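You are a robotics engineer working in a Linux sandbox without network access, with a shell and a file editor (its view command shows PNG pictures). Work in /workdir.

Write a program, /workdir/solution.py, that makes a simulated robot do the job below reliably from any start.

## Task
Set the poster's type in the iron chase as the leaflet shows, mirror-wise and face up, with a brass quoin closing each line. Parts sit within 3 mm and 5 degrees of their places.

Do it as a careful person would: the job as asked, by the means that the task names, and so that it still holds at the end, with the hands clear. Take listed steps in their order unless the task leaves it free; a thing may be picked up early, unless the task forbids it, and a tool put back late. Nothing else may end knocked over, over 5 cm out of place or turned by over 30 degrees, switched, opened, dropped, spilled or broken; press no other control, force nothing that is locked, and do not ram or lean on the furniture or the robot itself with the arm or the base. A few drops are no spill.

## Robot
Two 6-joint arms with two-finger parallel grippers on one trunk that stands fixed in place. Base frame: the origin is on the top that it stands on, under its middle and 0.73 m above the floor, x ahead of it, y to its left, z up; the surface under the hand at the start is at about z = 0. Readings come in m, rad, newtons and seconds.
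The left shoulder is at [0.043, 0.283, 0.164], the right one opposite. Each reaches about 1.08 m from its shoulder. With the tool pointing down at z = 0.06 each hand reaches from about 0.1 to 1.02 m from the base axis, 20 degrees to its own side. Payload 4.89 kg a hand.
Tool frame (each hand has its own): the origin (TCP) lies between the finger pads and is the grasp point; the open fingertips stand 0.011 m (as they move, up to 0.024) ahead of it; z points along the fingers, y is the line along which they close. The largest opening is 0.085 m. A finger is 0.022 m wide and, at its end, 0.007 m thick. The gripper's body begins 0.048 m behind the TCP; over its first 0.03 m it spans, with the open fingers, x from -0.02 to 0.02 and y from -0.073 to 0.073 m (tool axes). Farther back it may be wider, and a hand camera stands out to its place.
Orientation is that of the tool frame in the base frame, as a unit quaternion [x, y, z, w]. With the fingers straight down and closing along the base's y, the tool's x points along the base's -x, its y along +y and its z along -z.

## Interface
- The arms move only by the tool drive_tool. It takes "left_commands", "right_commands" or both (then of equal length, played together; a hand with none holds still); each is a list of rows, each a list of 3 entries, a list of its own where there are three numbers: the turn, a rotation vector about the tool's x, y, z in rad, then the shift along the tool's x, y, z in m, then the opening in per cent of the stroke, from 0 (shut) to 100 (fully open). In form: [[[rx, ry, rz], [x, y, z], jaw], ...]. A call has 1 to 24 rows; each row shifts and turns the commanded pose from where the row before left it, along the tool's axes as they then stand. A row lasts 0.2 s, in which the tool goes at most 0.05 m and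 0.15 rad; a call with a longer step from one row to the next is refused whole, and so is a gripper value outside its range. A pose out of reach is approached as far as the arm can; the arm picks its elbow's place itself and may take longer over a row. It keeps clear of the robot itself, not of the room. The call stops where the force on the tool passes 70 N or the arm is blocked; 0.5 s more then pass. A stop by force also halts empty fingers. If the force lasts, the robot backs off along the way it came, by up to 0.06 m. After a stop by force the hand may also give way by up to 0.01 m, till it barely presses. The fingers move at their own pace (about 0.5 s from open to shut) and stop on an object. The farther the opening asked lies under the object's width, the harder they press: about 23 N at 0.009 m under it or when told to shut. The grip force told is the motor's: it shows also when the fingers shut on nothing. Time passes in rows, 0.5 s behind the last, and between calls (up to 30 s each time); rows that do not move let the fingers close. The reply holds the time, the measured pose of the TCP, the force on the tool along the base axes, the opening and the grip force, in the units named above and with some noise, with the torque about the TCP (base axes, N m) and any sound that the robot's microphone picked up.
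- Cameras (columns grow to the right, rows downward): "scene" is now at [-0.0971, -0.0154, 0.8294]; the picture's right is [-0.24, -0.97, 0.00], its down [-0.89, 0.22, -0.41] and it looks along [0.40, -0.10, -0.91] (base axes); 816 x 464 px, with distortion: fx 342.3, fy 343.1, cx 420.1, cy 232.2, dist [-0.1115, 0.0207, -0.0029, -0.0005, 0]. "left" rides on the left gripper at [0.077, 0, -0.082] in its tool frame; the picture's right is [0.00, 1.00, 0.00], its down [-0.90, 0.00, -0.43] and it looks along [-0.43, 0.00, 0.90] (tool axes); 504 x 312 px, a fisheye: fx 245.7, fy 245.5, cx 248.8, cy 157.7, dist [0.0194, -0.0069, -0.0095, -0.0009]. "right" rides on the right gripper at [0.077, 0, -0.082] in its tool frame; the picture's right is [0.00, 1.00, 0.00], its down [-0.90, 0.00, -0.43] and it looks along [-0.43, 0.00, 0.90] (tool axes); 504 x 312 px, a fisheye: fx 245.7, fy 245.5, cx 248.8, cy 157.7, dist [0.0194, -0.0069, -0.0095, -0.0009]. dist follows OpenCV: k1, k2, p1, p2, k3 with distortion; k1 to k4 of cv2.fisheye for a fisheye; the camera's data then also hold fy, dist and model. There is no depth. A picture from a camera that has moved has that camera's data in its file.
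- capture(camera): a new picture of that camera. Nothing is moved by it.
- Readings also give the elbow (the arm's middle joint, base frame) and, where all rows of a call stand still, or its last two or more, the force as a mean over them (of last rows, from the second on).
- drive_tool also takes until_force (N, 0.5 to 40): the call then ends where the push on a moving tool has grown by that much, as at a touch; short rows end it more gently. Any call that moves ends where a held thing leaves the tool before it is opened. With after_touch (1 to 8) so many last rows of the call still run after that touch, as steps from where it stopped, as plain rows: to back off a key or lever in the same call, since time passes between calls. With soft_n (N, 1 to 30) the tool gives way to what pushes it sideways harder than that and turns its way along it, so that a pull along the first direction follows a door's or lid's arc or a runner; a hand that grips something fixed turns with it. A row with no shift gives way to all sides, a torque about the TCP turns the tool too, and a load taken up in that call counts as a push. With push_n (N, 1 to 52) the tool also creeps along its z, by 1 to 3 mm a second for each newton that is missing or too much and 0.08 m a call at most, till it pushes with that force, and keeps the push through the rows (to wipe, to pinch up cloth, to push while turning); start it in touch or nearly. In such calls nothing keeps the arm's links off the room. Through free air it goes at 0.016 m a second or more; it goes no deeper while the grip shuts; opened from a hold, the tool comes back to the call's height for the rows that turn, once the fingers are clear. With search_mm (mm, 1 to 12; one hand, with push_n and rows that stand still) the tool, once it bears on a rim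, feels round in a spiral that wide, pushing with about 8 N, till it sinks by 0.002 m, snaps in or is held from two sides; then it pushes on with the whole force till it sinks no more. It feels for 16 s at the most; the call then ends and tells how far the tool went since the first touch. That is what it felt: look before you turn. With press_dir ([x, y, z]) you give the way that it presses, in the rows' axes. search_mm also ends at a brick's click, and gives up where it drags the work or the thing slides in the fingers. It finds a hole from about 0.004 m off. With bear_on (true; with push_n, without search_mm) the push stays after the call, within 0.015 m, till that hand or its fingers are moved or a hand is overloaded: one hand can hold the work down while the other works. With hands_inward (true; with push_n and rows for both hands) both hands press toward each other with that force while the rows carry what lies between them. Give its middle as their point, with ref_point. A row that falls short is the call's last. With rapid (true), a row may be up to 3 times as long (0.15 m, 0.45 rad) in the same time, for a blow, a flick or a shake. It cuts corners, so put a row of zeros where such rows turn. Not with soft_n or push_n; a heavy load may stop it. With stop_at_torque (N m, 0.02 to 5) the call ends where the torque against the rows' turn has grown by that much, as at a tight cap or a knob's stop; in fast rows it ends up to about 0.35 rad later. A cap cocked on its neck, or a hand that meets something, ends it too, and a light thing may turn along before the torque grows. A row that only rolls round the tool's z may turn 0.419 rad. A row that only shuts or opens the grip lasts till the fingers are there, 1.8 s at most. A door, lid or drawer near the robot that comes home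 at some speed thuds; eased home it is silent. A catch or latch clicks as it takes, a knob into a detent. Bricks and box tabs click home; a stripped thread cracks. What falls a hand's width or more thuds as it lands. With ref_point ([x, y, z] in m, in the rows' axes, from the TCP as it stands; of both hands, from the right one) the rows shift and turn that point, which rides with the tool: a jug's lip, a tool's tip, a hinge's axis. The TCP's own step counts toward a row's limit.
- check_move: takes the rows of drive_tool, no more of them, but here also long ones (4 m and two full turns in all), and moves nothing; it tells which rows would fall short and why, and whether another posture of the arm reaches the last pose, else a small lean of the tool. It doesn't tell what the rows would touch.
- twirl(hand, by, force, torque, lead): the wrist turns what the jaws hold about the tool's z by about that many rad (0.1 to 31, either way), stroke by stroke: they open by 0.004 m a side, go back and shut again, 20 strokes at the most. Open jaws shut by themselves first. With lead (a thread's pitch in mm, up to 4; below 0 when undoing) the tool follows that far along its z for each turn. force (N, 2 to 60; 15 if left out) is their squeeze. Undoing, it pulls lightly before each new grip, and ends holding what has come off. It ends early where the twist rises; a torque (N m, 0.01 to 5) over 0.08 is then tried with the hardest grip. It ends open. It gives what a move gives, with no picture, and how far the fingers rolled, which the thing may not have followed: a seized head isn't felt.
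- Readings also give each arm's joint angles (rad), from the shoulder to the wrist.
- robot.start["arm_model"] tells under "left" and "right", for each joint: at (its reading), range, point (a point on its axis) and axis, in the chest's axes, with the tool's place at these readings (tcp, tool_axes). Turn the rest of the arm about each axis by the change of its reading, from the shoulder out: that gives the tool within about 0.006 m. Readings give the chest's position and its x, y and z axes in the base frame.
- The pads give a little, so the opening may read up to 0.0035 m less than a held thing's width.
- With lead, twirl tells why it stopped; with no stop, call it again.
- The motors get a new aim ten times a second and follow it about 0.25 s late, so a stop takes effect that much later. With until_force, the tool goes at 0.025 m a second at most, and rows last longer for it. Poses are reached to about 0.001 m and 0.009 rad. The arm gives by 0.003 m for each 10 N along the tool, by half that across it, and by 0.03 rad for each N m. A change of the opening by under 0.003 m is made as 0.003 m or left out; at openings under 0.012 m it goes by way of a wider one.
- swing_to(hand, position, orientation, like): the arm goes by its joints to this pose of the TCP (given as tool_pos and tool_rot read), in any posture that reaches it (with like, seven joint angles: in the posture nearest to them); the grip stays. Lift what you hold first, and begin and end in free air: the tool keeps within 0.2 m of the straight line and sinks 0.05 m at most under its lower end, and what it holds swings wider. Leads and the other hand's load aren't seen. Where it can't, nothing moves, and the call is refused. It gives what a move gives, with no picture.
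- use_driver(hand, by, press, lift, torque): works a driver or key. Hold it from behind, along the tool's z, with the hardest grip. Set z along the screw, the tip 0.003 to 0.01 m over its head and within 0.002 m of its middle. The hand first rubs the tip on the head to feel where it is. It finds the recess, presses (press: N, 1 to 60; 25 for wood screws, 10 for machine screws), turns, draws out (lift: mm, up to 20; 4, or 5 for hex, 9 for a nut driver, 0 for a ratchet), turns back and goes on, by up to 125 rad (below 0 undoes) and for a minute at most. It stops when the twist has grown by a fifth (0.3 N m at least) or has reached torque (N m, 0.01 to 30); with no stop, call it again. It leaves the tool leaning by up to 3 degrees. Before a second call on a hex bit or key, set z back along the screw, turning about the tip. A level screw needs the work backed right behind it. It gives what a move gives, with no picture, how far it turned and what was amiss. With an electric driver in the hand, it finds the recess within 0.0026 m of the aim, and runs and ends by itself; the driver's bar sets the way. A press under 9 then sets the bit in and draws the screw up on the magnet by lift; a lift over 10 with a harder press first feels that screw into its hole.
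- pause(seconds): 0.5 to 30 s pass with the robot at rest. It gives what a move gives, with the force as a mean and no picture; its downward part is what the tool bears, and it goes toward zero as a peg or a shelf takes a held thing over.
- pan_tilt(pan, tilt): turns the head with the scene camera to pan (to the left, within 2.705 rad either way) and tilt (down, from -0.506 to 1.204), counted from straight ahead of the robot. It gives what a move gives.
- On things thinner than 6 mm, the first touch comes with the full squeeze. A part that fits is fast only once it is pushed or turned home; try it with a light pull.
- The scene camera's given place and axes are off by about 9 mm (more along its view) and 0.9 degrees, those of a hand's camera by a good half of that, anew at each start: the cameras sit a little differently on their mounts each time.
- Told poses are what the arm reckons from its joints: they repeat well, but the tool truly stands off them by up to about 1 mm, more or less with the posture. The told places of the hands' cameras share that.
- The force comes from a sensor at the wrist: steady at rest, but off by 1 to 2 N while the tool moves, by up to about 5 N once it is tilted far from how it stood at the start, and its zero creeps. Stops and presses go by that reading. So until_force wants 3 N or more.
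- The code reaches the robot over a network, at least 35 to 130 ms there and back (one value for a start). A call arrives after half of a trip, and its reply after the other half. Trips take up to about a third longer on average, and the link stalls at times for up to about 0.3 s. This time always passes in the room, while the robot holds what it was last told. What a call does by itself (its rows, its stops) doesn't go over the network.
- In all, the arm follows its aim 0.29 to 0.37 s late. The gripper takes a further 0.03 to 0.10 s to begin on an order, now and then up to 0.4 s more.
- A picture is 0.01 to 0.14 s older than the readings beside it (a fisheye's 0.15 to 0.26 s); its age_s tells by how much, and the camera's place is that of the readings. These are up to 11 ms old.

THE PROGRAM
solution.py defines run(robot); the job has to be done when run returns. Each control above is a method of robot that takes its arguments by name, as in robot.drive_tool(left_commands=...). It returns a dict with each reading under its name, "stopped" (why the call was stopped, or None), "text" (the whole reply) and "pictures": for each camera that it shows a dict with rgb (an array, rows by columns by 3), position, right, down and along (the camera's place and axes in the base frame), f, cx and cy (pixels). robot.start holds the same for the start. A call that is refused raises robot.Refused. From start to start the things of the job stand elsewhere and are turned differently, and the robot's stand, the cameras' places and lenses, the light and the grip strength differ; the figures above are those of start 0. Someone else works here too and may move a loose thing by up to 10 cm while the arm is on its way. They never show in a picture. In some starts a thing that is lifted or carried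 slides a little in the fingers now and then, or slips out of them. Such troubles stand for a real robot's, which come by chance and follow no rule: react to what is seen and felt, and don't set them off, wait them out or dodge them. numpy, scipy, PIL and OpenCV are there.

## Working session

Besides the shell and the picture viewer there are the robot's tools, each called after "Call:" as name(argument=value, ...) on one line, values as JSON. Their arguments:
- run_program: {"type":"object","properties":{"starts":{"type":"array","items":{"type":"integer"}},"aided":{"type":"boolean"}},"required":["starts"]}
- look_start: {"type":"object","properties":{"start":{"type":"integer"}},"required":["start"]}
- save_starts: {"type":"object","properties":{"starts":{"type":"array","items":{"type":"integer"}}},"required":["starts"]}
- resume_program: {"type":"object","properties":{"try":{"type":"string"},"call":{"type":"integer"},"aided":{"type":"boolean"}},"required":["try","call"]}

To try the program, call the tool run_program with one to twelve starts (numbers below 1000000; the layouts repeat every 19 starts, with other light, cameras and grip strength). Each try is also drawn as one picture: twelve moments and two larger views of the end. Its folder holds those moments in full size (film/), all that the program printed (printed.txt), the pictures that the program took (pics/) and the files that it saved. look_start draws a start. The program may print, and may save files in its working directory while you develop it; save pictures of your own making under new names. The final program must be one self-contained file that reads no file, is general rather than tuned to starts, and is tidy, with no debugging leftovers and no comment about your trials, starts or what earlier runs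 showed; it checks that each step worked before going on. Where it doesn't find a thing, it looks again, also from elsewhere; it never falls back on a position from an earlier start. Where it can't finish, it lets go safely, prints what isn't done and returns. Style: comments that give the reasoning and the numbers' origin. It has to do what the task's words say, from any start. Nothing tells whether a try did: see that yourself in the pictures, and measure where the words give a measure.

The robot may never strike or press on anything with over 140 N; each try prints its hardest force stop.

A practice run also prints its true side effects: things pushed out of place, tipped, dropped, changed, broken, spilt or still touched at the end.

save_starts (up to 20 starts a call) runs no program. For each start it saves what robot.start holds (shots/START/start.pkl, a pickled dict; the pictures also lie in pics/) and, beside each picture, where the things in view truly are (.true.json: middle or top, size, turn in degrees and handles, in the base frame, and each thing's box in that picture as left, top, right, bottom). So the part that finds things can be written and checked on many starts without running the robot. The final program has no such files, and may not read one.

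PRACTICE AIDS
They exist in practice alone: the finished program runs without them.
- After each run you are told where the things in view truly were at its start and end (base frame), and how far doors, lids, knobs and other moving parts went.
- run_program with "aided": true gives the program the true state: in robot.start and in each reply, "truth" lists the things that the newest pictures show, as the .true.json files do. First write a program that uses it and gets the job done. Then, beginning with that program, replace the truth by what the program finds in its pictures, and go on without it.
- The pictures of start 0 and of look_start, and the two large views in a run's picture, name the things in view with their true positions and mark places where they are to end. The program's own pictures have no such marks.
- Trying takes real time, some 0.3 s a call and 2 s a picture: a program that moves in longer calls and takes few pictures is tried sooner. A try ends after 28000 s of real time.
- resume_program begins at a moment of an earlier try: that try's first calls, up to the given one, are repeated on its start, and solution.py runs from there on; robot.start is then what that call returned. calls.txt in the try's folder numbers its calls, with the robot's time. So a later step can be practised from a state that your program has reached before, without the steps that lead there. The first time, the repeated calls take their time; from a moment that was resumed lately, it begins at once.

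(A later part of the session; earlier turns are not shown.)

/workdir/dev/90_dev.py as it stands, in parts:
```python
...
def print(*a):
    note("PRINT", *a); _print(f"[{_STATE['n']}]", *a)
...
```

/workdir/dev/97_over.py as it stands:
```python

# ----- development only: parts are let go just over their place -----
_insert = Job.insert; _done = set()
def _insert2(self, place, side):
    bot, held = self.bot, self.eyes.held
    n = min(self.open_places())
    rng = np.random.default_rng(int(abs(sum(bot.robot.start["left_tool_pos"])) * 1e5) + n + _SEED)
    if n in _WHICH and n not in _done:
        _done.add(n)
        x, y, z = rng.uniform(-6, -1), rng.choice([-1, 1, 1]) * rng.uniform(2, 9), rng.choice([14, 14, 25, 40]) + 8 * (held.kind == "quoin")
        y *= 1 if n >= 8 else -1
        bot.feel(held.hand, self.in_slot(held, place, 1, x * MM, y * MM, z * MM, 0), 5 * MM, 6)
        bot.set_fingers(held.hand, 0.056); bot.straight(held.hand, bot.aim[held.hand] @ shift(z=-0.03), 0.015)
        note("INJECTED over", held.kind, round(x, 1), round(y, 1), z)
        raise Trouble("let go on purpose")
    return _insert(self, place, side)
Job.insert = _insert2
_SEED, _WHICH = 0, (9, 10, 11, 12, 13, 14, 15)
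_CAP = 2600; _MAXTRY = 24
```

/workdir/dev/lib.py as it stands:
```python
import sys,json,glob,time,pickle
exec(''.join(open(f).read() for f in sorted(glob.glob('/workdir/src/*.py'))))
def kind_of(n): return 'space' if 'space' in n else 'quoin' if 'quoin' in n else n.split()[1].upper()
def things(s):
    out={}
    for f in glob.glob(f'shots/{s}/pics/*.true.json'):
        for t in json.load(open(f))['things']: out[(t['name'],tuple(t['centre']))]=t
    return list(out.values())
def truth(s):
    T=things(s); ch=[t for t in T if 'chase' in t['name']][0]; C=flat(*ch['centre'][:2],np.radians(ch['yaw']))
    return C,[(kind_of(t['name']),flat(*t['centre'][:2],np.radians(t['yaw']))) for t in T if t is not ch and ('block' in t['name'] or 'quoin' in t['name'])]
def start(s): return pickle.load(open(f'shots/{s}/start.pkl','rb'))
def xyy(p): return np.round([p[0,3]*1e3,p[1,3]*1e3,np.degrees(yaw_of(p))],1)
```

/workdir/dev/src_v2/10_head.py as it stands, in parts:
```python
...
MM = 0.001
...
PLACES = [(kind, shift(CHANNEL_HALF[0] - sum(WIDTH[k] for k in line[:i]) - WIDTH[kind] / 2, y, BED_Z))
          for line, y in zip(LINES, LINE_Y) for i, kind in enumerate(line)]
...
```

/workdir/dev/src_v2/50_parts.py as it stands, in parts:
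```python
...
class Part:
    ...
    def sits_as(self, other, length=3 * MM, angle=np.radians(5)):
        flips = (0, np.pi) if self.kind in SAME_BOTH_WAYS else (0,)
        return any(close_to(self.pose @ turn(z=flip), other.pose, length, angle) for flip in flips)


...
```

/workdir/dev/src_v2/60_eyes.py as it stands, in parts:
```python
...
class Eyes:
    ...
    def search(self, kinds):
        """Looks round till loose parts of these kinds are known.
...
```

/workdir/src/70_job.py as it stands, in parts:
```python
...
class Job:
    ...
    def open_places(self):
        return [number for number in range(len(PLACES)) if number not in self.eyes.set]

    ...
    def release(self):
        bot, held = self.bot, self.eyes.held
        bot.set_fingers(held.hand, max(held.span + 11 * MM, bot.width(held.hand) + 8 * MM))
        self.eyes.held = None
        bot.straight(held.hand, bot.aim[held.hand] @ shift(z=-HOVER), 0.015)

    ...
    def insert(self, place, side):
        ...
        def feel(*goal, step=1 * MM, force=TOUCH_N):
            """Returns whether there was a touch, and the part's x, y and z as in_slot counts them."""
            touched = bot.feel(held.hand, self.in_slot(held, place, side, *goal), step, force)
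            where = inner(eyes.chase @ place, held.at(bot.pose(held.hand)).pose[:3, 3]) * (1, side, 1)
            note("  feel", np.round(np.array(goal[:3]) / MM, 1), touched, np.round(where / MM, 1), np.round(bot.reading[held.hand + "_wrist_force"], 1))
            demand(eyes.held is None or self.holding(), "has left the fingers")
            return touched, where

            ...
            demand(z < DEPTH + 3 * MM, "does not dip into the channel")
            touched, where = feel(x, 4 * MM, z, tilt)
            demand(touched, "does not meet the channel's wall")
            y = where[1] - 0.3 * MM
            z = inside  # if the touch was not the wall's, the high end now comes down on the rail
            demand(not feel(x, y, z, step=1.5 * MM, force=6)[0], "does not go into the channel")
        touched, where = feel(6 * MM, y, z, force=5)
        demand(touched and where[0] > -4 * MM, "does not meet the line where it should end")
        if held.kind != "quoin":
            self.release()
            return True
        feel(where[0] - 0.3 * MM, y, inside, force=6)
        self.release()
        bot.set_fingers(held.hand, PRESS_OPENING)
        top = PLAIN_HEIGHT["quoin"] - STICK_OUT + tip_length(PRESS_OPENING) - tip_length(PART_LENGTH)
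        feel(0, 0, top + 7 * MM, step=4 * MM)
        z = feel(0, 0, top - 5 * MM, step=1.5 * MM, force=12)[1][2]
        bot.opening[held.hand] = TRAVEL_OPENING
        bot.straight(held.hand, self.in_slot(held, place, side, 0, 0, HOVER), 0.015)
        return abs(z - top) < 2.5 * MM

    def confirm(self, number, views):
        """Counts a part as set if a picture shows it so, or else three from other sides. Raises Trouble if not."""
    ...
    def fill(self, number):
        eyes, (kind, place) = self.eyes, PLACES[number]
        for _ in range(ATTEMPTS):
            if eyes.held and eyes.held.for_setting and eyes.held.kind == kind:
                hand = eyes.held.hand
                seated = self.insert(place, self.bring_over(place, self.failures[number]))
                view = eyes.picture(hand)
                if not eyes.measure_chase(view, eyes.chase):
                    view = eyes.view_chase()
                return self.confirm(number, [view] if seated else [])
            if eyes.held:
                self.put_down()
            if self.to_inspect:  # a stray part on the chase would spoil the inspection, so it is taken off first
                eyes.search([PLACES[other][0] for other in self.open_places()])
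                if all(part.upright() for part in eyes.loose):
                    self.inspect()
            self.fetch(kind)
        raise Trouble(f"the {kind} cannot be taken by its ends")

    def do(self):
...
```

Call:
run_program(starts=[211,3,8,10,14,17], aided=true)

```text
start 211: the program ran to its end; ended at 1459 s after 1026 calls; force stops 0; side effects: none; picture: runs/039_start211/film.png
truly, at the start (base frame, m): iron chase middle [0.27, 0.047, 0.009], turned 167.0 degrees; letter r type block middle [0.471, -0.123, 0.012], turned 159.0 degrees; letter o type block middle [0.508, -0.369, 0.012], turned 27.0 degrees; letter d type block middle [0.362, -0.102, 0.012], turned 7.0 degrees; letter a type block middle [0.209, -0.321, 0.012], turned 26.0 degrees; blank space block middle [0.431, 0.247, 0.01], turned 126.0 degrees; letter d type block middle [0.342, -0.275, 0.012], turned -32.0 degrees; letter e type block middle [0.473, -0.021, 0.012], turned -179.0 degrees; brass quoin middle [0.331, 0.251, 0.01], turned -126.0 degrees; letter l type block middle [0.551, 0.274, 0.012], turned -94.0 degrees; letter e type block middle [0.464, 0.157, 0.012], turned 111.0 degrees; letter i type block middle [0.14, 0.235, 0.012], turned 44.0 degrees; letter t type block middle [0.479, -0.229, 0.012], turned -96.0 degrees; letter u type block middle [0.441, 0.324, 0.012], turned 92.0 degrees; letter r type block middle [0.203, 0.309, 0.012], turned -178.0 degrees; letter a type block middle [0.447, 0.079, 0.012], turned 8.0 degrees
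truly, at the end (base frame, m): iron chase middle [0.27, 0.047, 0.009], turned 167.0 degrees; letter r type block middle [0.177, 0.035, 0.02], turned 167.0 degrees; letter o type block middle [0.204, 0.029, 0.02], turned -13.0 degrees; letter d type block middle [0.23, 0.022, 0.02], turned 167.0 degrees; letter a type block middle [0.34, 0.064, 0.02], turned 167.0 degrees; blank space block middle [0.281, 0.011, 0.018], turned 167.0 degrees; letter d type block middle [0.304, 0.006, 0.02], turned 167.0 degrees; letter e type block middle [0.329, 0.0, 0.02], turned 167.0 degrees; brass quoin middle [0.364, 0.058, 0.018], turned 167.0 degrees; letter l type block middle [0.19, 0.098, 0.02], turned 167.0 degrees; letter e type block middle [0.214, 0.092, 0.02], turned 167.0 degrees; letter i type block middle [0.235, 0.088, 0.02], turned -13.0 degrees; letter t type block middle [0.257, 0.083, 0.02], turned 167.0 degrees; letter u type block middle [0.285, 0.076, 0.02], turned 167.0 degrees; letter r type block middle [0.313, 0.07, 0.02], turned 167.0 degrees; letter a type block middle [0.257, 0.016, 0.02], turned 167.0 degrees
[279] Trying again: the E is not in its place.
[356] Trying again: the E is not in its place.
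[464] Trying again: let go on purpose.
[542] Trying again: let go on purpose.
[621] Trying again: let go on purpose.
[697] Trying again: let go on purpose.
[788] Trying again: let go on purpose.
[879] Trying again: let go on purpose.
[955] Trying again: let go on purpose.
[1026] Both lines are set and closed.
pictures 157 calls 1026 robot s 1459.3 real s 1037

start 3: the program ran to its end; ended at 1208 s after 870 calls; force stops 0; side effects: none; picture: runs/039_start3/film.png
truly, at the start (base frame, m): iron chase middle [0.298, -0.015, 0.009], turned 179.0 degrees; letter r type block middle [0.35, -0.232, 0.012], turned -90.0 degrees; letter o type block middle [0.255, -0.225, 0.012], turned 137.0 degrees; letter d type block middle [0.374, -0.162, 0.012], turned 36.0 degrees; letter a type block middle [0.498, 0.073, 0.012], turned -71.0 degrees; blank space block middle [0.358, 0.231, 0.01], turned 59.0 degrees; letter d type block middle [0.346, -0.282, 0.012], turned 103.0 degrees; letter e type block middle [0.219, -0.341, 0.012], turned -37.0 degrees; brass quoin middle [0.447, 0.191, 0.01], turned -44.0 degrees; letter l type block middle [0.292, 0.388, 0.012], turned -150.0 degrees; letter e type block middle [0.192, 0.186, 0.012], turned 23.0 degrees; letter i type block middle [0.399, 0.118, 0.012], turned 167.0 degrees; letter t type block middle [0.491, -0.265, 0.012], turned 139.0 degrees; letter u type block middle [0.221, 0.333, 0.012], turned 54.0 degrees; letter r type block middle [0.428, 0.281, 0.012], turned 73.0 degrees; letter a type block middle [0.309, 0.137, 0.012], turned -60.0 degrees
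truly, at the end (base frame, m): iron chase middle [0.298, -0.014, 0.009], turned 179.0 degrees; letter r type block middle [0.336, 0.017, 0.02], turned 179.0 degrees; letter o type block middle [0.238, -0.046, 0.02], turned 179.0 degrees; letter d type block middle [0.265, -0.046, 0.02], turned 179.0 degrees; letter a type block middle [0.364, 0.016, 0.02], turned 179.0 degrees; blank space block middle [0.317, -0.048, 0.018], turned -1.0 degrees; letter d type block middle [0.34, -0.048, 0.02], turned 179.0 degrees; letter e type block middle [0.235, 0.019, 0.02], turned 179.0 degrees; brass quoin middle [0.389, 0.016, 0.018], turned -1.0 degrees; letter l type block middle [0.21, 0.02, 0.02], turned 179.0 degrees; letter e type block middle [0.366, -0.048, 0.02], turned 179.0 degrees; letter i type block middle [0.256, 0.018, 0.02], turned 179.0 degrees; letter t type block middle [0.279, 0.018, 0.02], turned 179.0 degrees; letter u type block middle [0.308, 0.018, 0.02], turned 179.0 degrees; letter r type block middle [0.21, -0.046, 0.02], turned 179.0 degrees; letter a type block middle [0.293, -0.047, 0.02], turned 179.0 degrees
[318] Trying again: let go on purpose.
[395] Trying again: let go on purpose.
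[471] Trying again: let go on purpose.
[569] Trying again: let go on purpose.
[645] Trying again: let go on purpose.
[722] Trying again: let go on purpose.
[799] Trying again: let go on purpose.
[870] Both lines are set and closed.
pictures 123 calls 870 robot s 1207.6 real s 890

start 8: the program ran to its end; ended at 1269 s after 881 calls; force stops 0; side effects: none; picture: runs/039_start8/film.png
truly, at the start (base frame, m): iron chase middle [0.355, -0.1, 0.009], turned -90.0 degrees; letter r type block middle [0.361, -0.4, 0.012], turned -143.0 degrees; letter o type block middle [0.505, 0.02, 0.012], turned 166.0 degrees; letter d type block middle [0.476, -0.125, 0.012], turned 98.0 degrees; letter a type block middle [0.286, -0.348, 0.012], turned -129.0 degrees; blank space block middle [0.506, 0.131, 0.01], turned 24.0 degrees; letter d type block middle [0.204, -0.158, 0.012], turned 128.0 degrees; letter e type block middle [0.175, -0.427, 0.012], turned 33.0 degrees; brass quoin middle [0.276, 0.066, 0.01], turned 176.0 degrees; letter l type block middle [0.296, 0.157, 0.012], turned -93.0 degrees; letter e type block middle [0.577, 0.139, 0.012], turned -60.0 degrees; letter i type block middle [0.209, 0.054, 0.012], turned -40.0 degrees; letter t type block middle [0.365, -0.293, 0.012], turned -104.0 degrees; letter u type block middle [0.328, 0.348, 0.012], turned -106.0 degrees; letter r type block middle [0.206, -0.054, 0.012], turned -100.0 degrees; letter a type block middle [0.4, 0.229, 0.012], turned 175.0 degrees
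truly, at the end (base frame, m): iron chase middle [0.355, -0.1, 0.009], turned -90.0 degrees; letter r type block middle [0.388, -0.188, 0.02], turned -90.0 degrees; letter o type block middle [0.387, -0.16, 0.02], turned 90.0 degrees; letter d type block middle [0.387, -0.057, 0.02], turned -90.0 degrees; letter a type block middle [0.323, -0.035, 0.02], turned -90.0 degrees; blank space block middle [0.387, -0.081, 0.018], turned 90.0 degrees; letter d type block middle [0.388, -0.133, 0.02], turned -90.0 degrees; letter e type block middle [0.388, -0.032, 0.02], turned -90.0 degrees; brass quoin middle [0.387, -0.01, 0.018], turned 90.0 degrees; letter l type block middle [0.323, -0.189, 0.02], turned -90.0 degrees; letter e type block middle [0.323, -0.164, 0.02], turned -90.0 degrees; letter i type block middle [0.322, -0.143, 0.02], turned -90.0 degrees; letter t type block middle [0.323, -0.12, 0.02], turned -90.0 degrees; letter u type block middle [0.323, -0.091, 0.02], turned -90.0 degrees; letter r type block middle [0.322, -0.063, 0.02], turned -90.0 degrees; letter a type block middle [0.388, -0.105, 0.02], turned -90.0 degrees
[354] Trying again: let go on purpose.
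[432] Trying again: let go on purpose.
[508] Trying again: let go on purpose.
[584] Trying again: let go on purpose.
[659] Trying again: let go on purpose.
[734] Trying again: let go on purpose.
[810] Trying again: let go on purpose.
[881] Both lines are set and closed.
pictures 129 calls 881 robot s 1269.3 real s 921

start 10: the program ran to its end; ended at 1243 s after 897 calls; force stops 0; side effects: none; picture: runs/039_start10/film.png
truly, at the start (base frame, m): iron chase middle [0.351, 0.013, 0.009], turned -95.0 degrees; letter r type block middle [0.327, -0.368, 0.012], turned -58.0 degrees; letter o type block middle [0.505, -0.205, 0.012], turned -108.0 degrees; letter d type block middle [0.388, -0.309, 0.012], turned -107.0 degrees; letter a type block middle [0.359, -0.438, 0.012], turned -95.0 degrees; blank space block middle [0.37, 0.233, 0.01], turned 166.0 degrees; letter d type block middle [0.38, -0.229, 0.012], turned -138.0 degrees; letter e type block middle [0.183, -0.216, 0.012], turned -110.0 degrees; brass quoin middle [0.451, 0.197, 0.01], turned 151.0 degrees; letter l type block middle [0.498, 0.101, 0.012], turned -143.0 degrees; letter e type block middle [0.34, 0.304, 0.012], turned 35.0 degrees; letter i type block middle [0.598, 0.277, 0.012], turned 83.0 degrees; letter t type block middle [0.19, -0.039, 0.012], turned -13.0 degrees; letter u type block middle [0.197, 0.338, 0.012], turned 168.0 degrees; letter r type block middle [0.184, 0.07, 0.012], turned -178.0 degrees; letter a type block middle [0.492, 0.381, 0.012], turned 150.0 degrees
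truly, at the end (base frame, m): iron chase middle [0.351, 0.013, 0.009], turned -95.0 degrees; letter r type block middle [0.376, -0.078, 0.02], turned -95.0 degrees; letter o type block middle [0.379, -0.05, 0.02], turned -95.0 degrees; letter d type block middle [0.388, 0.052, 0.02], turned -95.0 degrees; letter a type block middle [0.383, 0.005, 0.02], turned -95.0 degrees; blank space block middle [0.385, 0.029, 0.018], turned 85.0 degrees; letter d type block middle [0.38, -0.023, 0.02], turned -95.0 degrees; letter e type block middle [0.39, 0.077, 0.02], turned -95.0 degrees; brass quoin middle [0.392, 0.1, 0.018], turned 83.0 degrees; letter l type block middle [0.311, -0.072, 0.02], turned -95.0 degrees; letter e type block middle [0.313, -0.048, 0.02], turned -95.0 degrees; letter i type block middle [0.315, -0.027, 0.02], turned 85.0 degrees; letter t type block middle [0.317, -0.004, 0.02], turned -95.0 degrees; letter u type block middle [0.32, 0.025, 0.02], turned -95.0 degrees; letter r type block middle [0.322, 0.053, 0.02], turned -95.0 degrees; letter a type block middle [0.325, 0.081, 0.02], turned -95.0 degrees
[131] Trying again: the D did not come up with the hand.
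[366] Trying again: let go on purpose.
[442] Trying again: let go on purpose.
[522] Trying again: let go on purpose.
[600] Trying again: let go on purpose.
[676] Trying again: let go on purpose.
[751] Trying again: let go on purpose.
[826] Trying again: let go on purpose.
[897] Both lines are set and closed.
pictures 133 calls 897 robot s 1242.6 real s 903

start 14: the program ran to its end; ended at 1626 s after 1129 calls; force stops 0; side effects: none; picture: runs/039_start14/film.png
truly, at the start (base frame, m): iron chase middle [0.197, -0.005, 0.009], turned 1.0 degrees; letter r type block middle [0.304, -0.152, 0.012], turned -130.0 degrees; letter o type block middle [0.223, -0.305, 0.012], turned 9.0 degrees; letter d type block middle [0.206, -0.123, 0.012], turned -109.0 degrees; letter a type block middle [0.491, -0.249, 0.012], turned -98.0 degrees; blank space block middle [0.412, 0.296, 0.01], turned 29.0 degrees; letter d type block middle [0.462, -0.157, 0.012], turned -172.0 degrees; letter e type block middle [0.259, -0.392, 0.012], turned 114.0 degrees; brass quoin middle [0.305, 0.19, 0.01], turned -39.0 degrees; letter l type block middle [0.03, 0.288, 0.012], turned 107.0 degrees; letter e type block middle [0.282, 0.127, 0.012], turned 39.0 degrees; letter i type block middle [0.46, 0.0, 0.012], turned 124.0 degrees; letter t type block middle [0.121, -0.136, 0.012], turned -154.0 degrees; letter u type block middle [0.396, -0.007, 0.012], turned 136.0 degrees; letter r type block middle [0.379, 0.071, 0.012], turned -12.0 degrees; letter a type block middle [0.186, 0.276, 0.012], turned 133.0 degrees
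truly, at the end (base frame, m): iron chase middle [0.197, -0.005, 0.009], turned 1.0 degrees; letter r type block middle [0.16, -0.038, 0.02], turned 0.0 degrees; letter o type block middle [0.257, 0.028, 0.02], turned 1.0 degrees; letter d type block middle [0.23, 0.027, 0.02], turned 1.0 degrees; letter a type block middle [0.202, 0.027, 0.02], turned 1.0 degrees; blank space block middle [0.177, 0.027, 0.018], turned -179.0 degrees; letter d type block middle [0.154, 0.027, 0.02], turned 1.0 degrees; letter e type block middle [0.262, -0.037, 0.02], turned 1.0 degrees; brass quoin middle [0.106, 0.026, 0.018], turned 2.0 degrees; letter l type block middle [0.286, -0.037, 0.02], turned 1.0 degrees; letter e type block middle [0.129, 0.026, 0.02], turned 1.0 degrees; letter i type block middle [0.241, -0.038, 0.02], turned 1.0 degrees; letter t type block middle [0.218, -0.038, 0.02], turned 0.0 degrees; letter u type block middle [0.189, -0.038, 0.02], turned 0.0 degrees; letter r type block middle [0.284, 0.028, 0.02], turned 1.0 degrees; letter a type block middle [0.132, -0.038, 0.02], turned 0.0 degrees
[184] Trying again: the space has slid in the fingers.
[228] Trying again: the space has slid in the fingers.
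[324] Trying again: the E does not go into the channel.
[446] Trying again: let go on purpose.
[531] Trying again: let go on purpose.
[610] Trying again: let go on purpose.
[690] Trying again: let go on purpose.
[769] Trying again: let go on purpose.
[869] Trying again: let go on purpose.
[960] Trying again: let go on purpose.
[987] Trying again: the fingers closed to 34 mm on the quoin.
[1010] Trying again: no hand can take the quoin.
[1033] Trying again: no hand can take the quoin.
[1056] Trying again: no hand can take the quoin.
[1079] Trying again: no hand can take the quoin.
[1102] Trying again: no hand can take the quoin.
[1125] Giving up: no hand can take the quoin.
[1129] Not set: quoin (line 2).
pictures 172 calls 1129 robot s 1625.5 real s 1151

start 17: the program ran to its end; ended at 1418 s after 1008 calls; force stops 0; side effects: none; picture: runs/039_start17/film.png
truly, at the start (base frame, m): iron chase middle [0.205, -0.031, 0.009], turned -9.0 degrees; letter r type block middle [0.535, -0.225, 0.012], turned 83.0 degrees; letter o type block middle [0.367, -0.293, 0.012], turned -114.0 degrees; letter d type block middle [0.467, -0.408, 0.012], turned -51.0 degrees; letter a type block middle [0.407, -0.129, 0.012], turned 82.0 degrees; blank space block middle [0.349, 0.182, 0.01], turned -92.0 degrees; letter d type block middle [0.463, -0.055, 0.012], turned 34.0 degrees; letter e type block middle [0.318, -0.222, 0.012], turned -93.0 degrees; brass quoin middle [0.297, 0.343, 0.01], turned -174.0 degrees; letter l type block middle [0.387, 0.116, 0.012], turned -84.0 degrees; letter e type block middle [0.236, 0.42, 0.012], turned 165.0 degrees; letter i type block middle [0.396, 0.237, 0.012], turned 91.0 degrees; letter t type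 block middle [0.165, -0.179, 0.012], turned -101.0 degrees; letter u type block middle [0.46, 0.02, 0.012], turned 5.0 degrees; letter r type block middle [0.28, 0.281, 0.012], turned -179.0 degrees; brass quoin middle [0.397, -0.007, 0.01], turned 145.0 degrees
truly, at the end (base frame, m): iron chase middle [0.205, -0.031, 0.009], turned -9.0 degrees; letter r type block middle [0.297, -0.013, 0.02], turned -9.0 degrees; letter o type block middle [0.27, -0.009, 0.02], turned 171.0 degrees; letter d type block middle [0.168, 0.008, 0.02], turned -9.0 degrees; letter a type block middle [0.215, 0.0, 0.02], turned -9.0 degrees; blank space block middle [0.191, 0.004, 0.018], turned 171.0 degrees; letter d type block middle [0.243, -0.005, 0.02], turned -9.0 degrees; letter e type block middle [0.143, 0.012, 0.02], turned -9.0 degrees; brass quoin middle [0.111, -0.048, 0.018], turned 170.0 degrees; letter l type block middle [0.287, -0.078, 0.02], turned -9.0 degrees; letter e type block middle [0.263, -0.074, 0.02], turned -9.0 degrees; letter i type block middle [0.242, -0.071, 0.02], turned -9.0 degrees; letter t type block middle [0.219, -0.067, 0.02], turned -9.0 degrees; letter u type block middle [0.191, -0.062, 0.02], turned -9.0 degrees; letter r type block middle [0.163, -0.058, 0.02], turned -9.0 degrees; letter a type block middle [0.135, -0.053, 0.02], turned -9.0 degrees
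[296] Trying again: the right arm was stopped on its way: stopped in row 21 (right hand): the held thing left the tool; the commanded pose is now the measured one.
[335] Trying again: let go on purpose.
[411] Trying again: let go on purpose.
[488] Trying again: let go on purpose.
[564] Trying again: let go on purpose.
[645] Trying again: let go on purpose.
[696] Trying again: the R has slid in the fingers.
[768] Trying again: let go on purpose.
[823] Trying again: the A has slid in the fingers.
[876] Trying again: let go on purpose.
[903] Trying again: the fingers closed to 32 mm on the quoin.
[933] Trying again: the quoin did not come up with the hand.
[1008] Both lines are set and closed.
pictures 145 calls 1008 robot s 1418.0 real s 1022
```

```bash
cd /workdir && sel(){ grep -v "seen (" runs/$1/notes.txt | awk -v a=$2 -v b=$3 '{n=substr($1,2)+0; if(n>=a&&n<=b)print}' | cut -c1-190; }; sel 039_start211 225 365; echo; sel 039_start14 312 345; echo; sel 039_start14 950 1035; echo; sel 039_start17 872 950
```

```text
[225 316s 258r] chase (-0.2 0.1 0.1) 0.95
[225 316s 258r] in place D 1 [-0.3 -0.   0. ] -0.1 0.94 TRUE d [-0.9 -0.4  0.5] yaw -0 tilt 0
[225 316s 258r] ===== E
[225 316s 258r] option E (473.5 -21.6 -179.3) left 0.9 True 0 -1
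[230 325s 263r] option E (473.5 -22 -179.3) left 0.3 True 0 -1
[240 336s 271r] chase (0.2 0.3 -0.1) 1
[240 336s 271r] in hand [-0.  -0.   0.5] 0.96 TRUE e [-0.3 -0.7 -0.3] yaw -1 tilt 7
[241 338s 272r]   feel [-4.5 -2.5 15. ] False [-4.9 -2.9 15.6] [-0.6  0.2  0.3]
[242 340s 273r]   feel [-4.5 -2.5  8. ] False [-5.1 -3.1  8.4] [-0.5  0.9  0.6]
[243 342s 275r]   feel [-4.5  4.   8.4] True [-5.1  0.4  9. ] [-1.  -0.3  0.3]
[244 344s 277r]   feel [-4.5  0.1  4.5] False [-4.6 -0.4  4.3] [-0.4  1.4  0.1]
[245 346s 279r]   feel [6.  0.1 4.5] True [0.3 0.1 4.7] [ 2.1  0.  -0.9]
[249 350s 282r] chase (-0.6 -0 0) 1
[249 350s 282r] in place E 1 [-3.4  0.2  0. ] 0 0.95 TRUE e [-3.1  0.1  0.5] yaw 1 tilt 0
[262 370s 293r] in place E 3 [-3.2 -0.1 -0.3] 0.1 0.92 TRUE e [-3.1  0.1  0.5] yaw 1 tilt 0
[279 395s 312r] examined [ 0.338 -0.002  0.   ] E (333.3 -1.9 167.8) [333.  -1.  19.] [-0.06  0.03  1.  ] 0.93 TRUE e [ 0.7 -0.3  1. ] yaw 0 tilt 0
[279 395s 312r] PRINT Trying again: the E is not in its place.
[279 395s 312r] ===== E
[280 395s 314r] search (E) 0.236 0 0 2
[284 402s 318r] option E (333.3 -1.9 167.8) left 6.4 False 5.45 -1
[290 412s 325r] clearing (437.5 -37.5 180) [0. 0. 1.] -1
[303 430s 337r] chase (0.1 0.5 0.1) 1
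[303 430s 337r] in place R 1 [ 0.1 -0.3  0. ] 0.7 0.92 TRUE r [ 0.4 -1.2  0.5] yaw -0 tilt 0
[303 430s 337r] in place O 1 [ 0.  -0.4  0. ] -1.2 0.94 TRUE o [ 0.3 -1.3  0.5] yaw 180 tilt 0
[303 430s 337r] in place D 1 [0.3 0.2 0. ] -0.4 0.94 TRUE d [ 0.6 -0.2  0.5] yaw -0 tilt 0
[303 430s 337r] in place A 1 [0.3 0.  0. ] -0 0.92 TRUE a [ 0.7 -0.3  0.5] yaw -0 tilt 0
[303 430s 337r] in place space 1 [-1.3  0.3 -0. ] -2.2 0.97 TRUE space [ 0.7 -0.8  0.5] yaw -0 tilt 0
[303 430s 337r] in place D 1 [ 0.2 -0.   0. ] 0.4 0.97 TRUE d [ 0.4 -1.   0.5] yaw -0 tilt 0
[303 430s 337r] option E (437.5 -37.5 180) left 0.6 True 0 -1
[307 433s 340r] option E (436.3 -38.6 179.9) left 0.3 True 0 -1
[317 444s 348r] chase (0.5 -0.1 -0.2) 1
[317 444s 348r] in hand [0.  0.  3.3] 0.93 TRUE e [-1.4 -0.4  0.6] yaw -0 tilt 7
[318 447s 350r]   feel [-4.5 -2.5 15. ] False [-4.5 -3.2 15.6] [-0.4  1.2  0.1]
[319 448s 351r]   feel [-4.5 -2.5  8. ] False [-4.6 -3.3  8.3] [-0.7  1.1 -0.3]
[320 450s 352r]   feel [-4.5  4.   8.3] True [-4.1 -0.5  9.2] [-0.2  2.2 -0.5]
[321 452s 354r]   feel [-4.5 -0.8  4.5] False [-4.5 -0.6  4.8] [-0.4  0.8 -0.4]
[322 455s 356r]   feel [ 6.  -0.8  4.5] True [ 1.5 -0.9  5.2] [ 1.8  0.2 -1.1]
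[326 458s 359r] chase (-0.4 -0.4 0.1) 1
[326 458s 359r] in place E 1 [-5.2  0.1  0. ] 0.3 0.93 TRUE e [-4.4 -0.2  0.5] yaw -0 tilt 0
[339 478s 370r] in place E 3 [-4.8 -0.3 -0.2] -0.5 0.91 TRUE e [-4.4 -0.2  0.5] yaw -0 tilt 0
[356 504s 387r] examined [ 0.338 -0.002  0.   ] E (334.3 -1.7 167) [334.  -1.  19.] [-0.05  0.02  1.  ] 0.93 TRUE e [ 0.8 -0.2  1. ] yaw 0 tilt 0
[356 504s 387r] PRINT Trying again: the E is not in its place.
[356 504s 387r] ===== E
[356 504s 387r] option E (334.3 -1.7 167) left 6.4 False 5.44 -1
[362 517s 394r] clearing (437.5 -37.5 180) [0. 0. 1.] -1

[320 446s 354r] chase (0.5 -0.1 -0.1) 1
[320 446s 354r] in hand [-0. -0.  0.] 0.94 TRUE e [ 0.5  0.3 -0.4] yaw 0 tilt 8
[321 448s 356r]   feel [-4.5 -2.5 15. ] False [-4.4 -2.6 14. ] [0.2 0.1 1.4]
[322 449s 357r]   feel [-4.5 -2.5  8. ] False [-4.2 -2.4  7.7] [0.  0.1 1.2]
[323 450s 358r]   feel [-4.5  4.   7.7] True [-4.3 -1.9  7.6] [0.6 0.  0.9]
[324 452s 359r]   feel [-4.5 -2.2  4.5] True [-3.6 -1.1  6.1] [-0.2 -0.8  0.8]
[324 452s 359r] PRINT Trying again: the E does not go into the channel.
[325 454s 361r] ===== E
[329 456s 363r] chase (0.2 0.5 -0.1) 1
[329 456s 363r] in hand [ 0.   0.  -0.2] 0.95 TRUE e [ 0.2  0.2 -0.2] yaw 0 tilt 7
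[330 458s 365r]   feel [-4.5 -2.5 15. ] False [-4.4 -3.  14.5] [-0.4  0.3  1.5]
[331 460s 366r]   feel [-4.5 -2.5  8. ] False [-4.1 -3.4  8.4] [-0.2  0.3  1.4]
[332 462s 368r]   feel [-4.5  4.   8.4] True [-4.3  0.   8.1] [ 0.5 -0.6  0.7]
[333 464s 370r]   feel [-4.5 -0.3  4.5] False [-4.7 -0.4  4.5] [0.3 0.9 1.1]
[334 466s 372r]   feel [ 6.  -0.3  4.5] True [-0.1 -0.4  4.5] [-2.5 -0.2  1.1]
[338 469s 374r] chase (-0.5 -0.2 0.2) 1
[338 469s 374r] in place E 1 [ 0.  -0.2  0. ] -0.8 0.88 TRUE e [-0.3  0.1  0.5] yaw 0 tilt 0
[338 469s 374r] ===== quoin
[342 472s 376r] chase (-0.4 0.3 0) 0.93
[342 472s 376r] in place R 1 [0.3 0.  0. ] 0.4 0.93 TRUE r [0.6 0.1 0.5] yaw 0 tilt 0
[342 472s 376r] in place O 1 [ 0.1 -0.2  0. ] -0.4 0.95 TRUE o [1.1 0.4 0.5] yaw 0 tilt 0
[342 472s 376r] in place D 1 [ 0.5 -0.1  0. ] -0.9 0.95 TRUE d [ 1.3 -0.3  0.5] yaw 0 tilt 0
[342 472s 376r] in place A 1 [0.4 0.3 0. ] 0.4 0.94 TRUE a [1.  0.  0.5] yaw 0 tilt 0
[342 472s 376r] in place space 1 [ 2.2 -0.1 -0. ] 1.7 0.95 TRUE space [0.5 0.3 0.5] yaw -180 tilt 0
[342 472s 376r] in place D 1 [ 0.2 -0.1  0. ] -0.5 0.94 TRUE d [0.8 0.6 0.5] yaw 0 tilt 0
[342 472s 376r] in place E 1 [-0.2 -0.2  0. ] 0.3 0.91 TRUE e [ 0.  -0.1  0.5] yaw 0 tilt 0
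[342 472s 377r] option quoin (304.4 189.4 140.9) left 3.4 True 1.2 -0.98

[957 1349s 983r] chase (0.2 0 -0.1) 0.67
[957 1349s 983r] in hand [ 0.  -0.  -0.6] 0.94 TRUE a [ 28.    1.9 -41.2] yaw 0 tilt 0
[960 1352s 985r] INJECTED over quoin -4.1 -7.9 33
[960 1352s 985r] PRINT Trying again: let go on purpose.
[982 1383s 1002r] examined [ 0.102 -0.042  0.   ] quoin (106.3 -47 -1.9) [106. -44.  23.] [ 0.03 -0.29  0.96] 0.97 TRUE a [25.6  7.7 -1.6] yaw 2 tilt 0
[982 1383s 1002r] ===== quoin
[982 1383s 1003r] option quoin (106.3 -47 -1.9) left 17.2 False 15.48 -0.58
[987 1396s 1009r] PRINT Trying again: the fingers closed to 34 mm on the quoin.
[1010 1428s 1028r] examined [ 0.102 -0.038  0.   ] quoin (107.5 -38.3 -178.9) [107. -38.  17.] [-0.04 -0.01  1.  ] 0.98 TRUE a [-25.    0.    1.5] yaw 179 tilt 0
[1010 1428s 1028r] ===== quoin
[1010 1428s 1029r] PRINT Trying again: no hand can take the quoin.
[1010 1428s 1029r] ===== quoin
[1011 1428s 1031r] search (quoin) 0.06 0 0 2
[1016 1439s 1035r] search (quoin) 0.004 0.193 0 2
[1033 1466s 1051r] examined [ 0.102 -0.038  0.   ] quoin (108.1 -38.3 -179.4) [107. -38.  17.] [-0.07 -0.01  1.  ] 0.98 TRUE a [-24.8  -0.1   0.7] yaw 179 tilt 0
[1033 1466s 1052r] PRINT Trying again: no hand can take the quoin.
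[1033 1466s 1052r] ===== quoin
[1034 1466s 1054r] search (quoin) 0.058 0 0 2

[873 1210s 896r] chase (0.3 -0.4 -0.1) 0.82
[873 1210s 896r] in hand [ 0. -0. -1.] 0.92 TRUE quoin [ 0.6 -0.3 -0. ] yaw 180 tilt 0
[876 1215s 899r] INJECTED over quoin -2.1 -3.2 22
[876 1215s 899r] PRINT Trying again: let go on purpose.
[898 1246s 917r] examined [ 0.106 -0.05   0.   ] quoin (108 -54.5 170.2) [109. -52.  21.] [0.01 0.28 0.96] 0.97 TRUE quoin [-0.3 -0.4  1.7] yaw 1 tilt 17
[898 1246s 917r] ===== quoin
[898 1246s 918r] option quoin (108 -54.5 170.2) left 10.6 False 9.06 -0.73
[903 1258s 925r] PRINT Trying again: the fingers closed to 32 mm on the quoin.
[927 1298s 948r] examined [ 0.106 -0.046  0.   ] quoin (109.7 -48.5 -9.2) [109. -49.  17.] [0.03 0.01 1.  ] 0.98 TRUE quoin [0.5 0.6 1.4] yaw 179 tilt 0
[927 1298s 948r] ===== quoin
[927 1298s 948r] option quoin (109.7 -48.5 -9.2) left 10.9 False 8.11 -1
[933 1310s 955r] STOPPED stopped in row 4 (left hand): the held thing left the tool; the commanded pose is now the measured one
[933 1310s 955r] PRINT Trying again: the quoin did not come up with the hand.
```

```bash
cd /workdir && python3 dev/log.py 039_start14 1 972 976 980 995 1000 1004 && cp v/d.png /tmp/q14.png && python3 dev/log.py 039_start211 1 240 250 256 260 318 328 && python3 -c "
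import cv2,numpy as np
cv2.imwrite('/tmp/m.png',np.vstack([cv2.imread('/tmp/q14.png'),cv2.imread('/workdir/v/d.png')]))"
```

```text
(no output)
```

View /tmp/m.png

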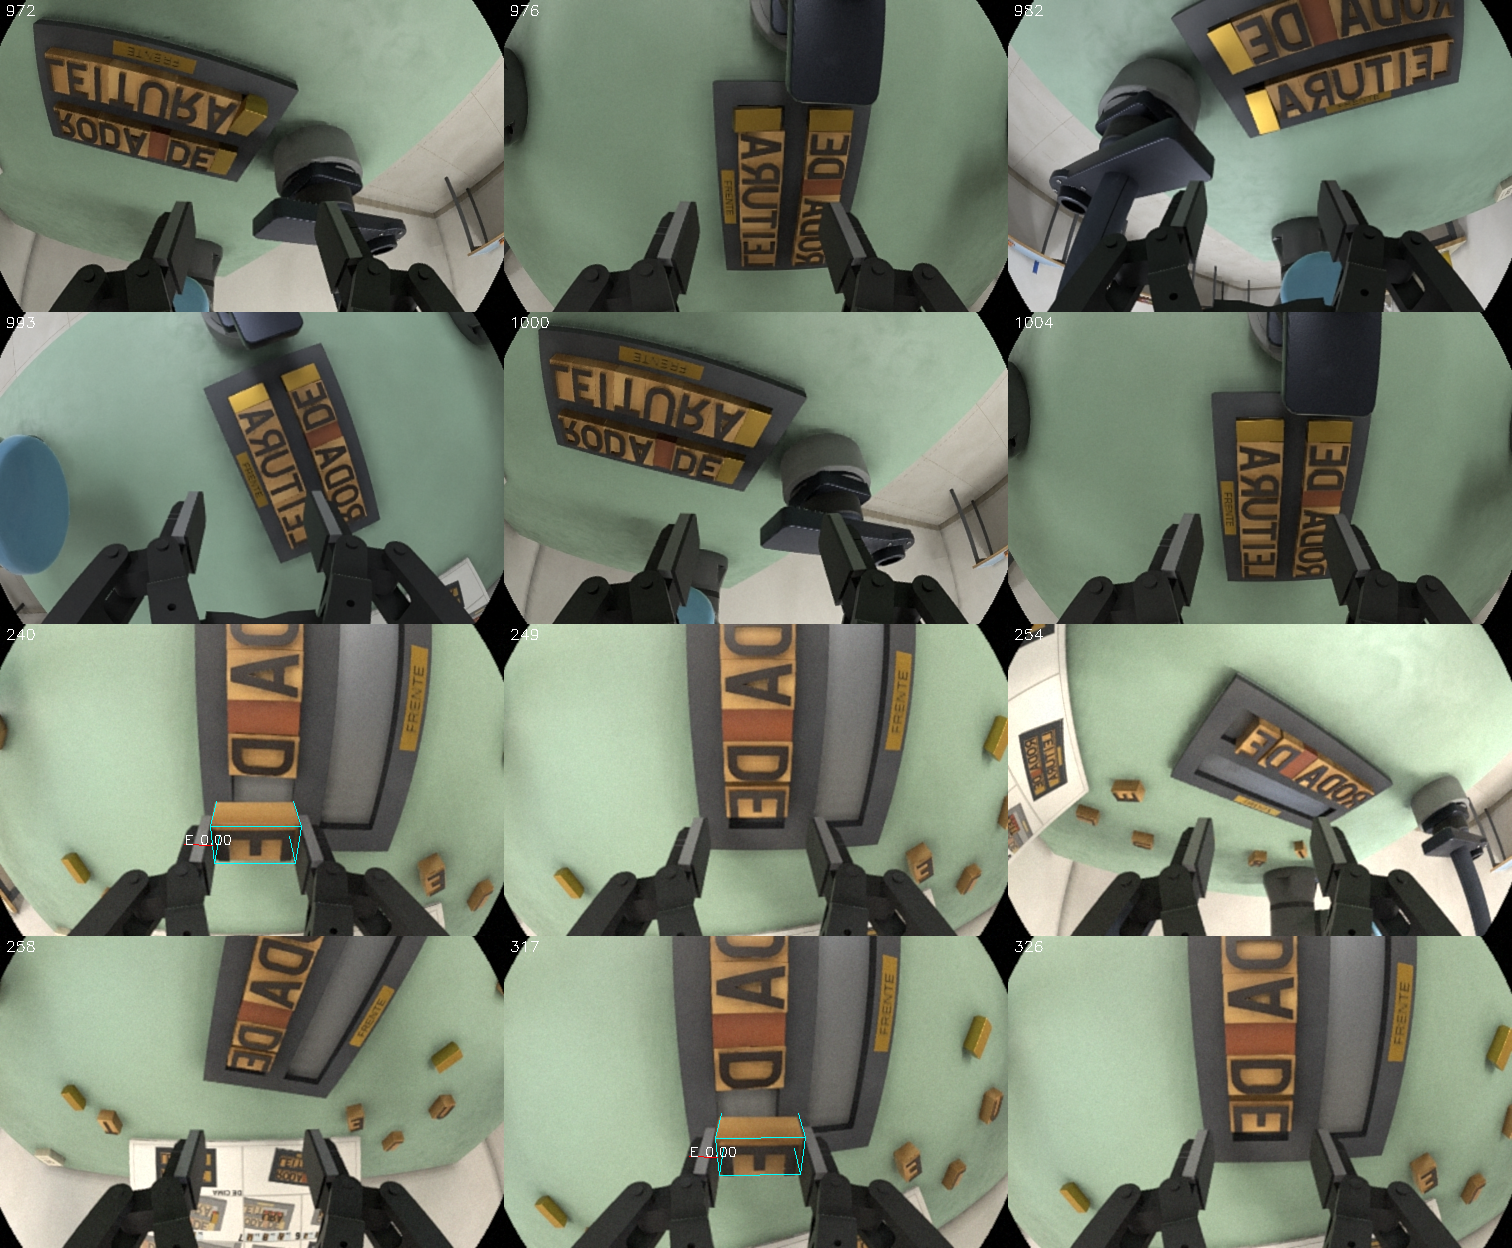

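```bash
cd /workdir && python3 - <<'E'
import glob,re,numpy as np
rows=[]
for f in sorted(glob.glob('/workdir/runs/0[12349]*/notes.txt')):
    L=open(f).read().splitlines()
    def P(l):
        a=re.findall(r'\[([-\d\.\se]+)\]',l.split('feel')[1]); return [np.array(x.split(),float) for x in a]
    for i,l in enumerate(L[:-2]):
        if '  feel [ 6.' in l or '  feel [6.' in l:
            m=re.search(r'in place (\w+) 1 .*TRUE (\w+) \[([-\d\.\se]+)\]',L[i+2])
            if m and '  feel' in L[i-1] and m[1]!='quoin':
                g,w,F=P(l); F0=P(L[i-1])[2]; t=np.array(m[3].split(),float)
                if abs(t).max()<10: rows.append((np.hypot(*(F-F0)[:2]),(F-F0)[2],w[0],t[0],m[1],f.split('/')[3]))
A=np.array([r[:4] for r in rows]); print(len(A)); print(np.percentile(A[:,3],[0,1,5,25,50,75,95,100]).round(1))
for lo,hi in ((0,1),(1,1.5),(1.5,2),(2,2.5),(2.5,3),(3,4),(4,9)):
    s=(A[:,0]>=lo)&(A[:,0]<hi); 
    if s.any(): print(lo,hi,s.sum(),A[s,3].mean().round(2),(A[s,3]<-1.8).mean().round(2),A[s,3].min())
for r in sorted(rows,key=lambda r:r[3])[:16]: print(np.round(r[:4],1),r[4:])
import collections
for k in 'R O D A space E L I T U'.split():
    t=np.array([r[3] for r in rows if r[4]==k]); print(k,len(t),t.mean().round(2),t.std().round(2))
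E
```

```text
384
[-4.4 -3.3 -1.9 -1.  -0.6  0.   0.7  2.9]
0 1 37 -0.3 0.03 -1.9
1 1.5 50 -0.25 0.0 -1.6
1.5 2 96 -0.55 0.06 -4.1
2 2.5 116 -0.58 0.08 -4.4
2.5 3 68 -0.85 0.1 -3.2
3 4 17 -0.83 0.12 -2.7
[ 2.3 -0.7  1.5 -4.4] ('E', '039_start211')
[ 1.9  0.8  0.9 -4.1] ('I', '020_start12')
[ 1.8 -0.4 -0.4 -3.6] ('O', '018_start1')
[ 1.9 -0.7  1.3 -3.5] ('D', '029_start211')
[ 2.8 -0.8 -0.1 -3.2] ('D', '026_start8')
[ 2.9 -1.   0.3 -3.1] ('E', '039_start211')
[ 2.4 -0.5  1.7 -3. ] ('A', '024_start106')
[ 3.  -0.3  1.3 -2.7] ('R', '039_start10')
[ 1.5 -0.7  1.9 -2.6] ('space', '039_start211')
[ 2.7 -0.1  0.5 -2.5] ('E', '026_start8')
[ 2.9 -0.6 -0.  -2.4] ('A', '020_start7')
[ 2.1  0.3  0.8 -2.3] ('space', '039_start17')
[ 2.4  1.   0.9 -2.2] ('E', '026_start113')
[ 3.1  0.   0.8 -2.1] ('A', '018_start1')
[ 1.8 -1.2 -0.  -2.1] ('U', '024_start103')
[ 2.2  0.8  0.6 -2.1] ('U', '026_start113')
R 55 -0.32 0.65
O 25 -0.43 1.05
D 55 -0.66 0.81
A 55 -0.66 0.77
space 27 -0.6 0.91
E 55 -0.57 1.08
L 27 -0.34 0.72
I 29 -0.62 0.87
T 28 -0.56 0.62
U 28 -0.87 0.65
```

```bash
cd /workdir && python3 - <<'E'
p='src/70_job.py'; s=open(p).read()
def sub(a,b):
    global s
    assert s.count(a)==1,(a,s.count(a)); s=s.replace(a,b)
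sub("""        if held.kind != "quoin":
            self.release()
            return True
        feel(where[0] - 0.3 * MM, y, inside, force=6)
        self.release()
""","""        feel(where[0] - 0.5 * MM, y, inside, force=6)  # let go under load, it would spring back from the line
        self.release()
        if held.kind != "quoin":
            return True
""")
sub("""                eyes.search([PLACES[other][0] for other in self.open_places()])
""","""                eyes.search([PLACES[other][0] for other in self.open_places()])
                for part in eyes.loose:  # it may have dropped right into its place; how the space lies would not show
                    if part.kind == kind != "space" and part.sits_as(Part(kind, eyes.chase @ place)):
                        eyes.loose.remove(part)
                        return self.confirm(number, [])
""")
open(p,'w').write(s)
E
sed -i 's/^_SEED, _WHICH = .*/_SEED, _WHICH = 0, (0, 4, 6, 7, 8, 15)/' dev/97_over.py; sh dev/build.sh dev/97_over.py
```

```text
(no output)
```

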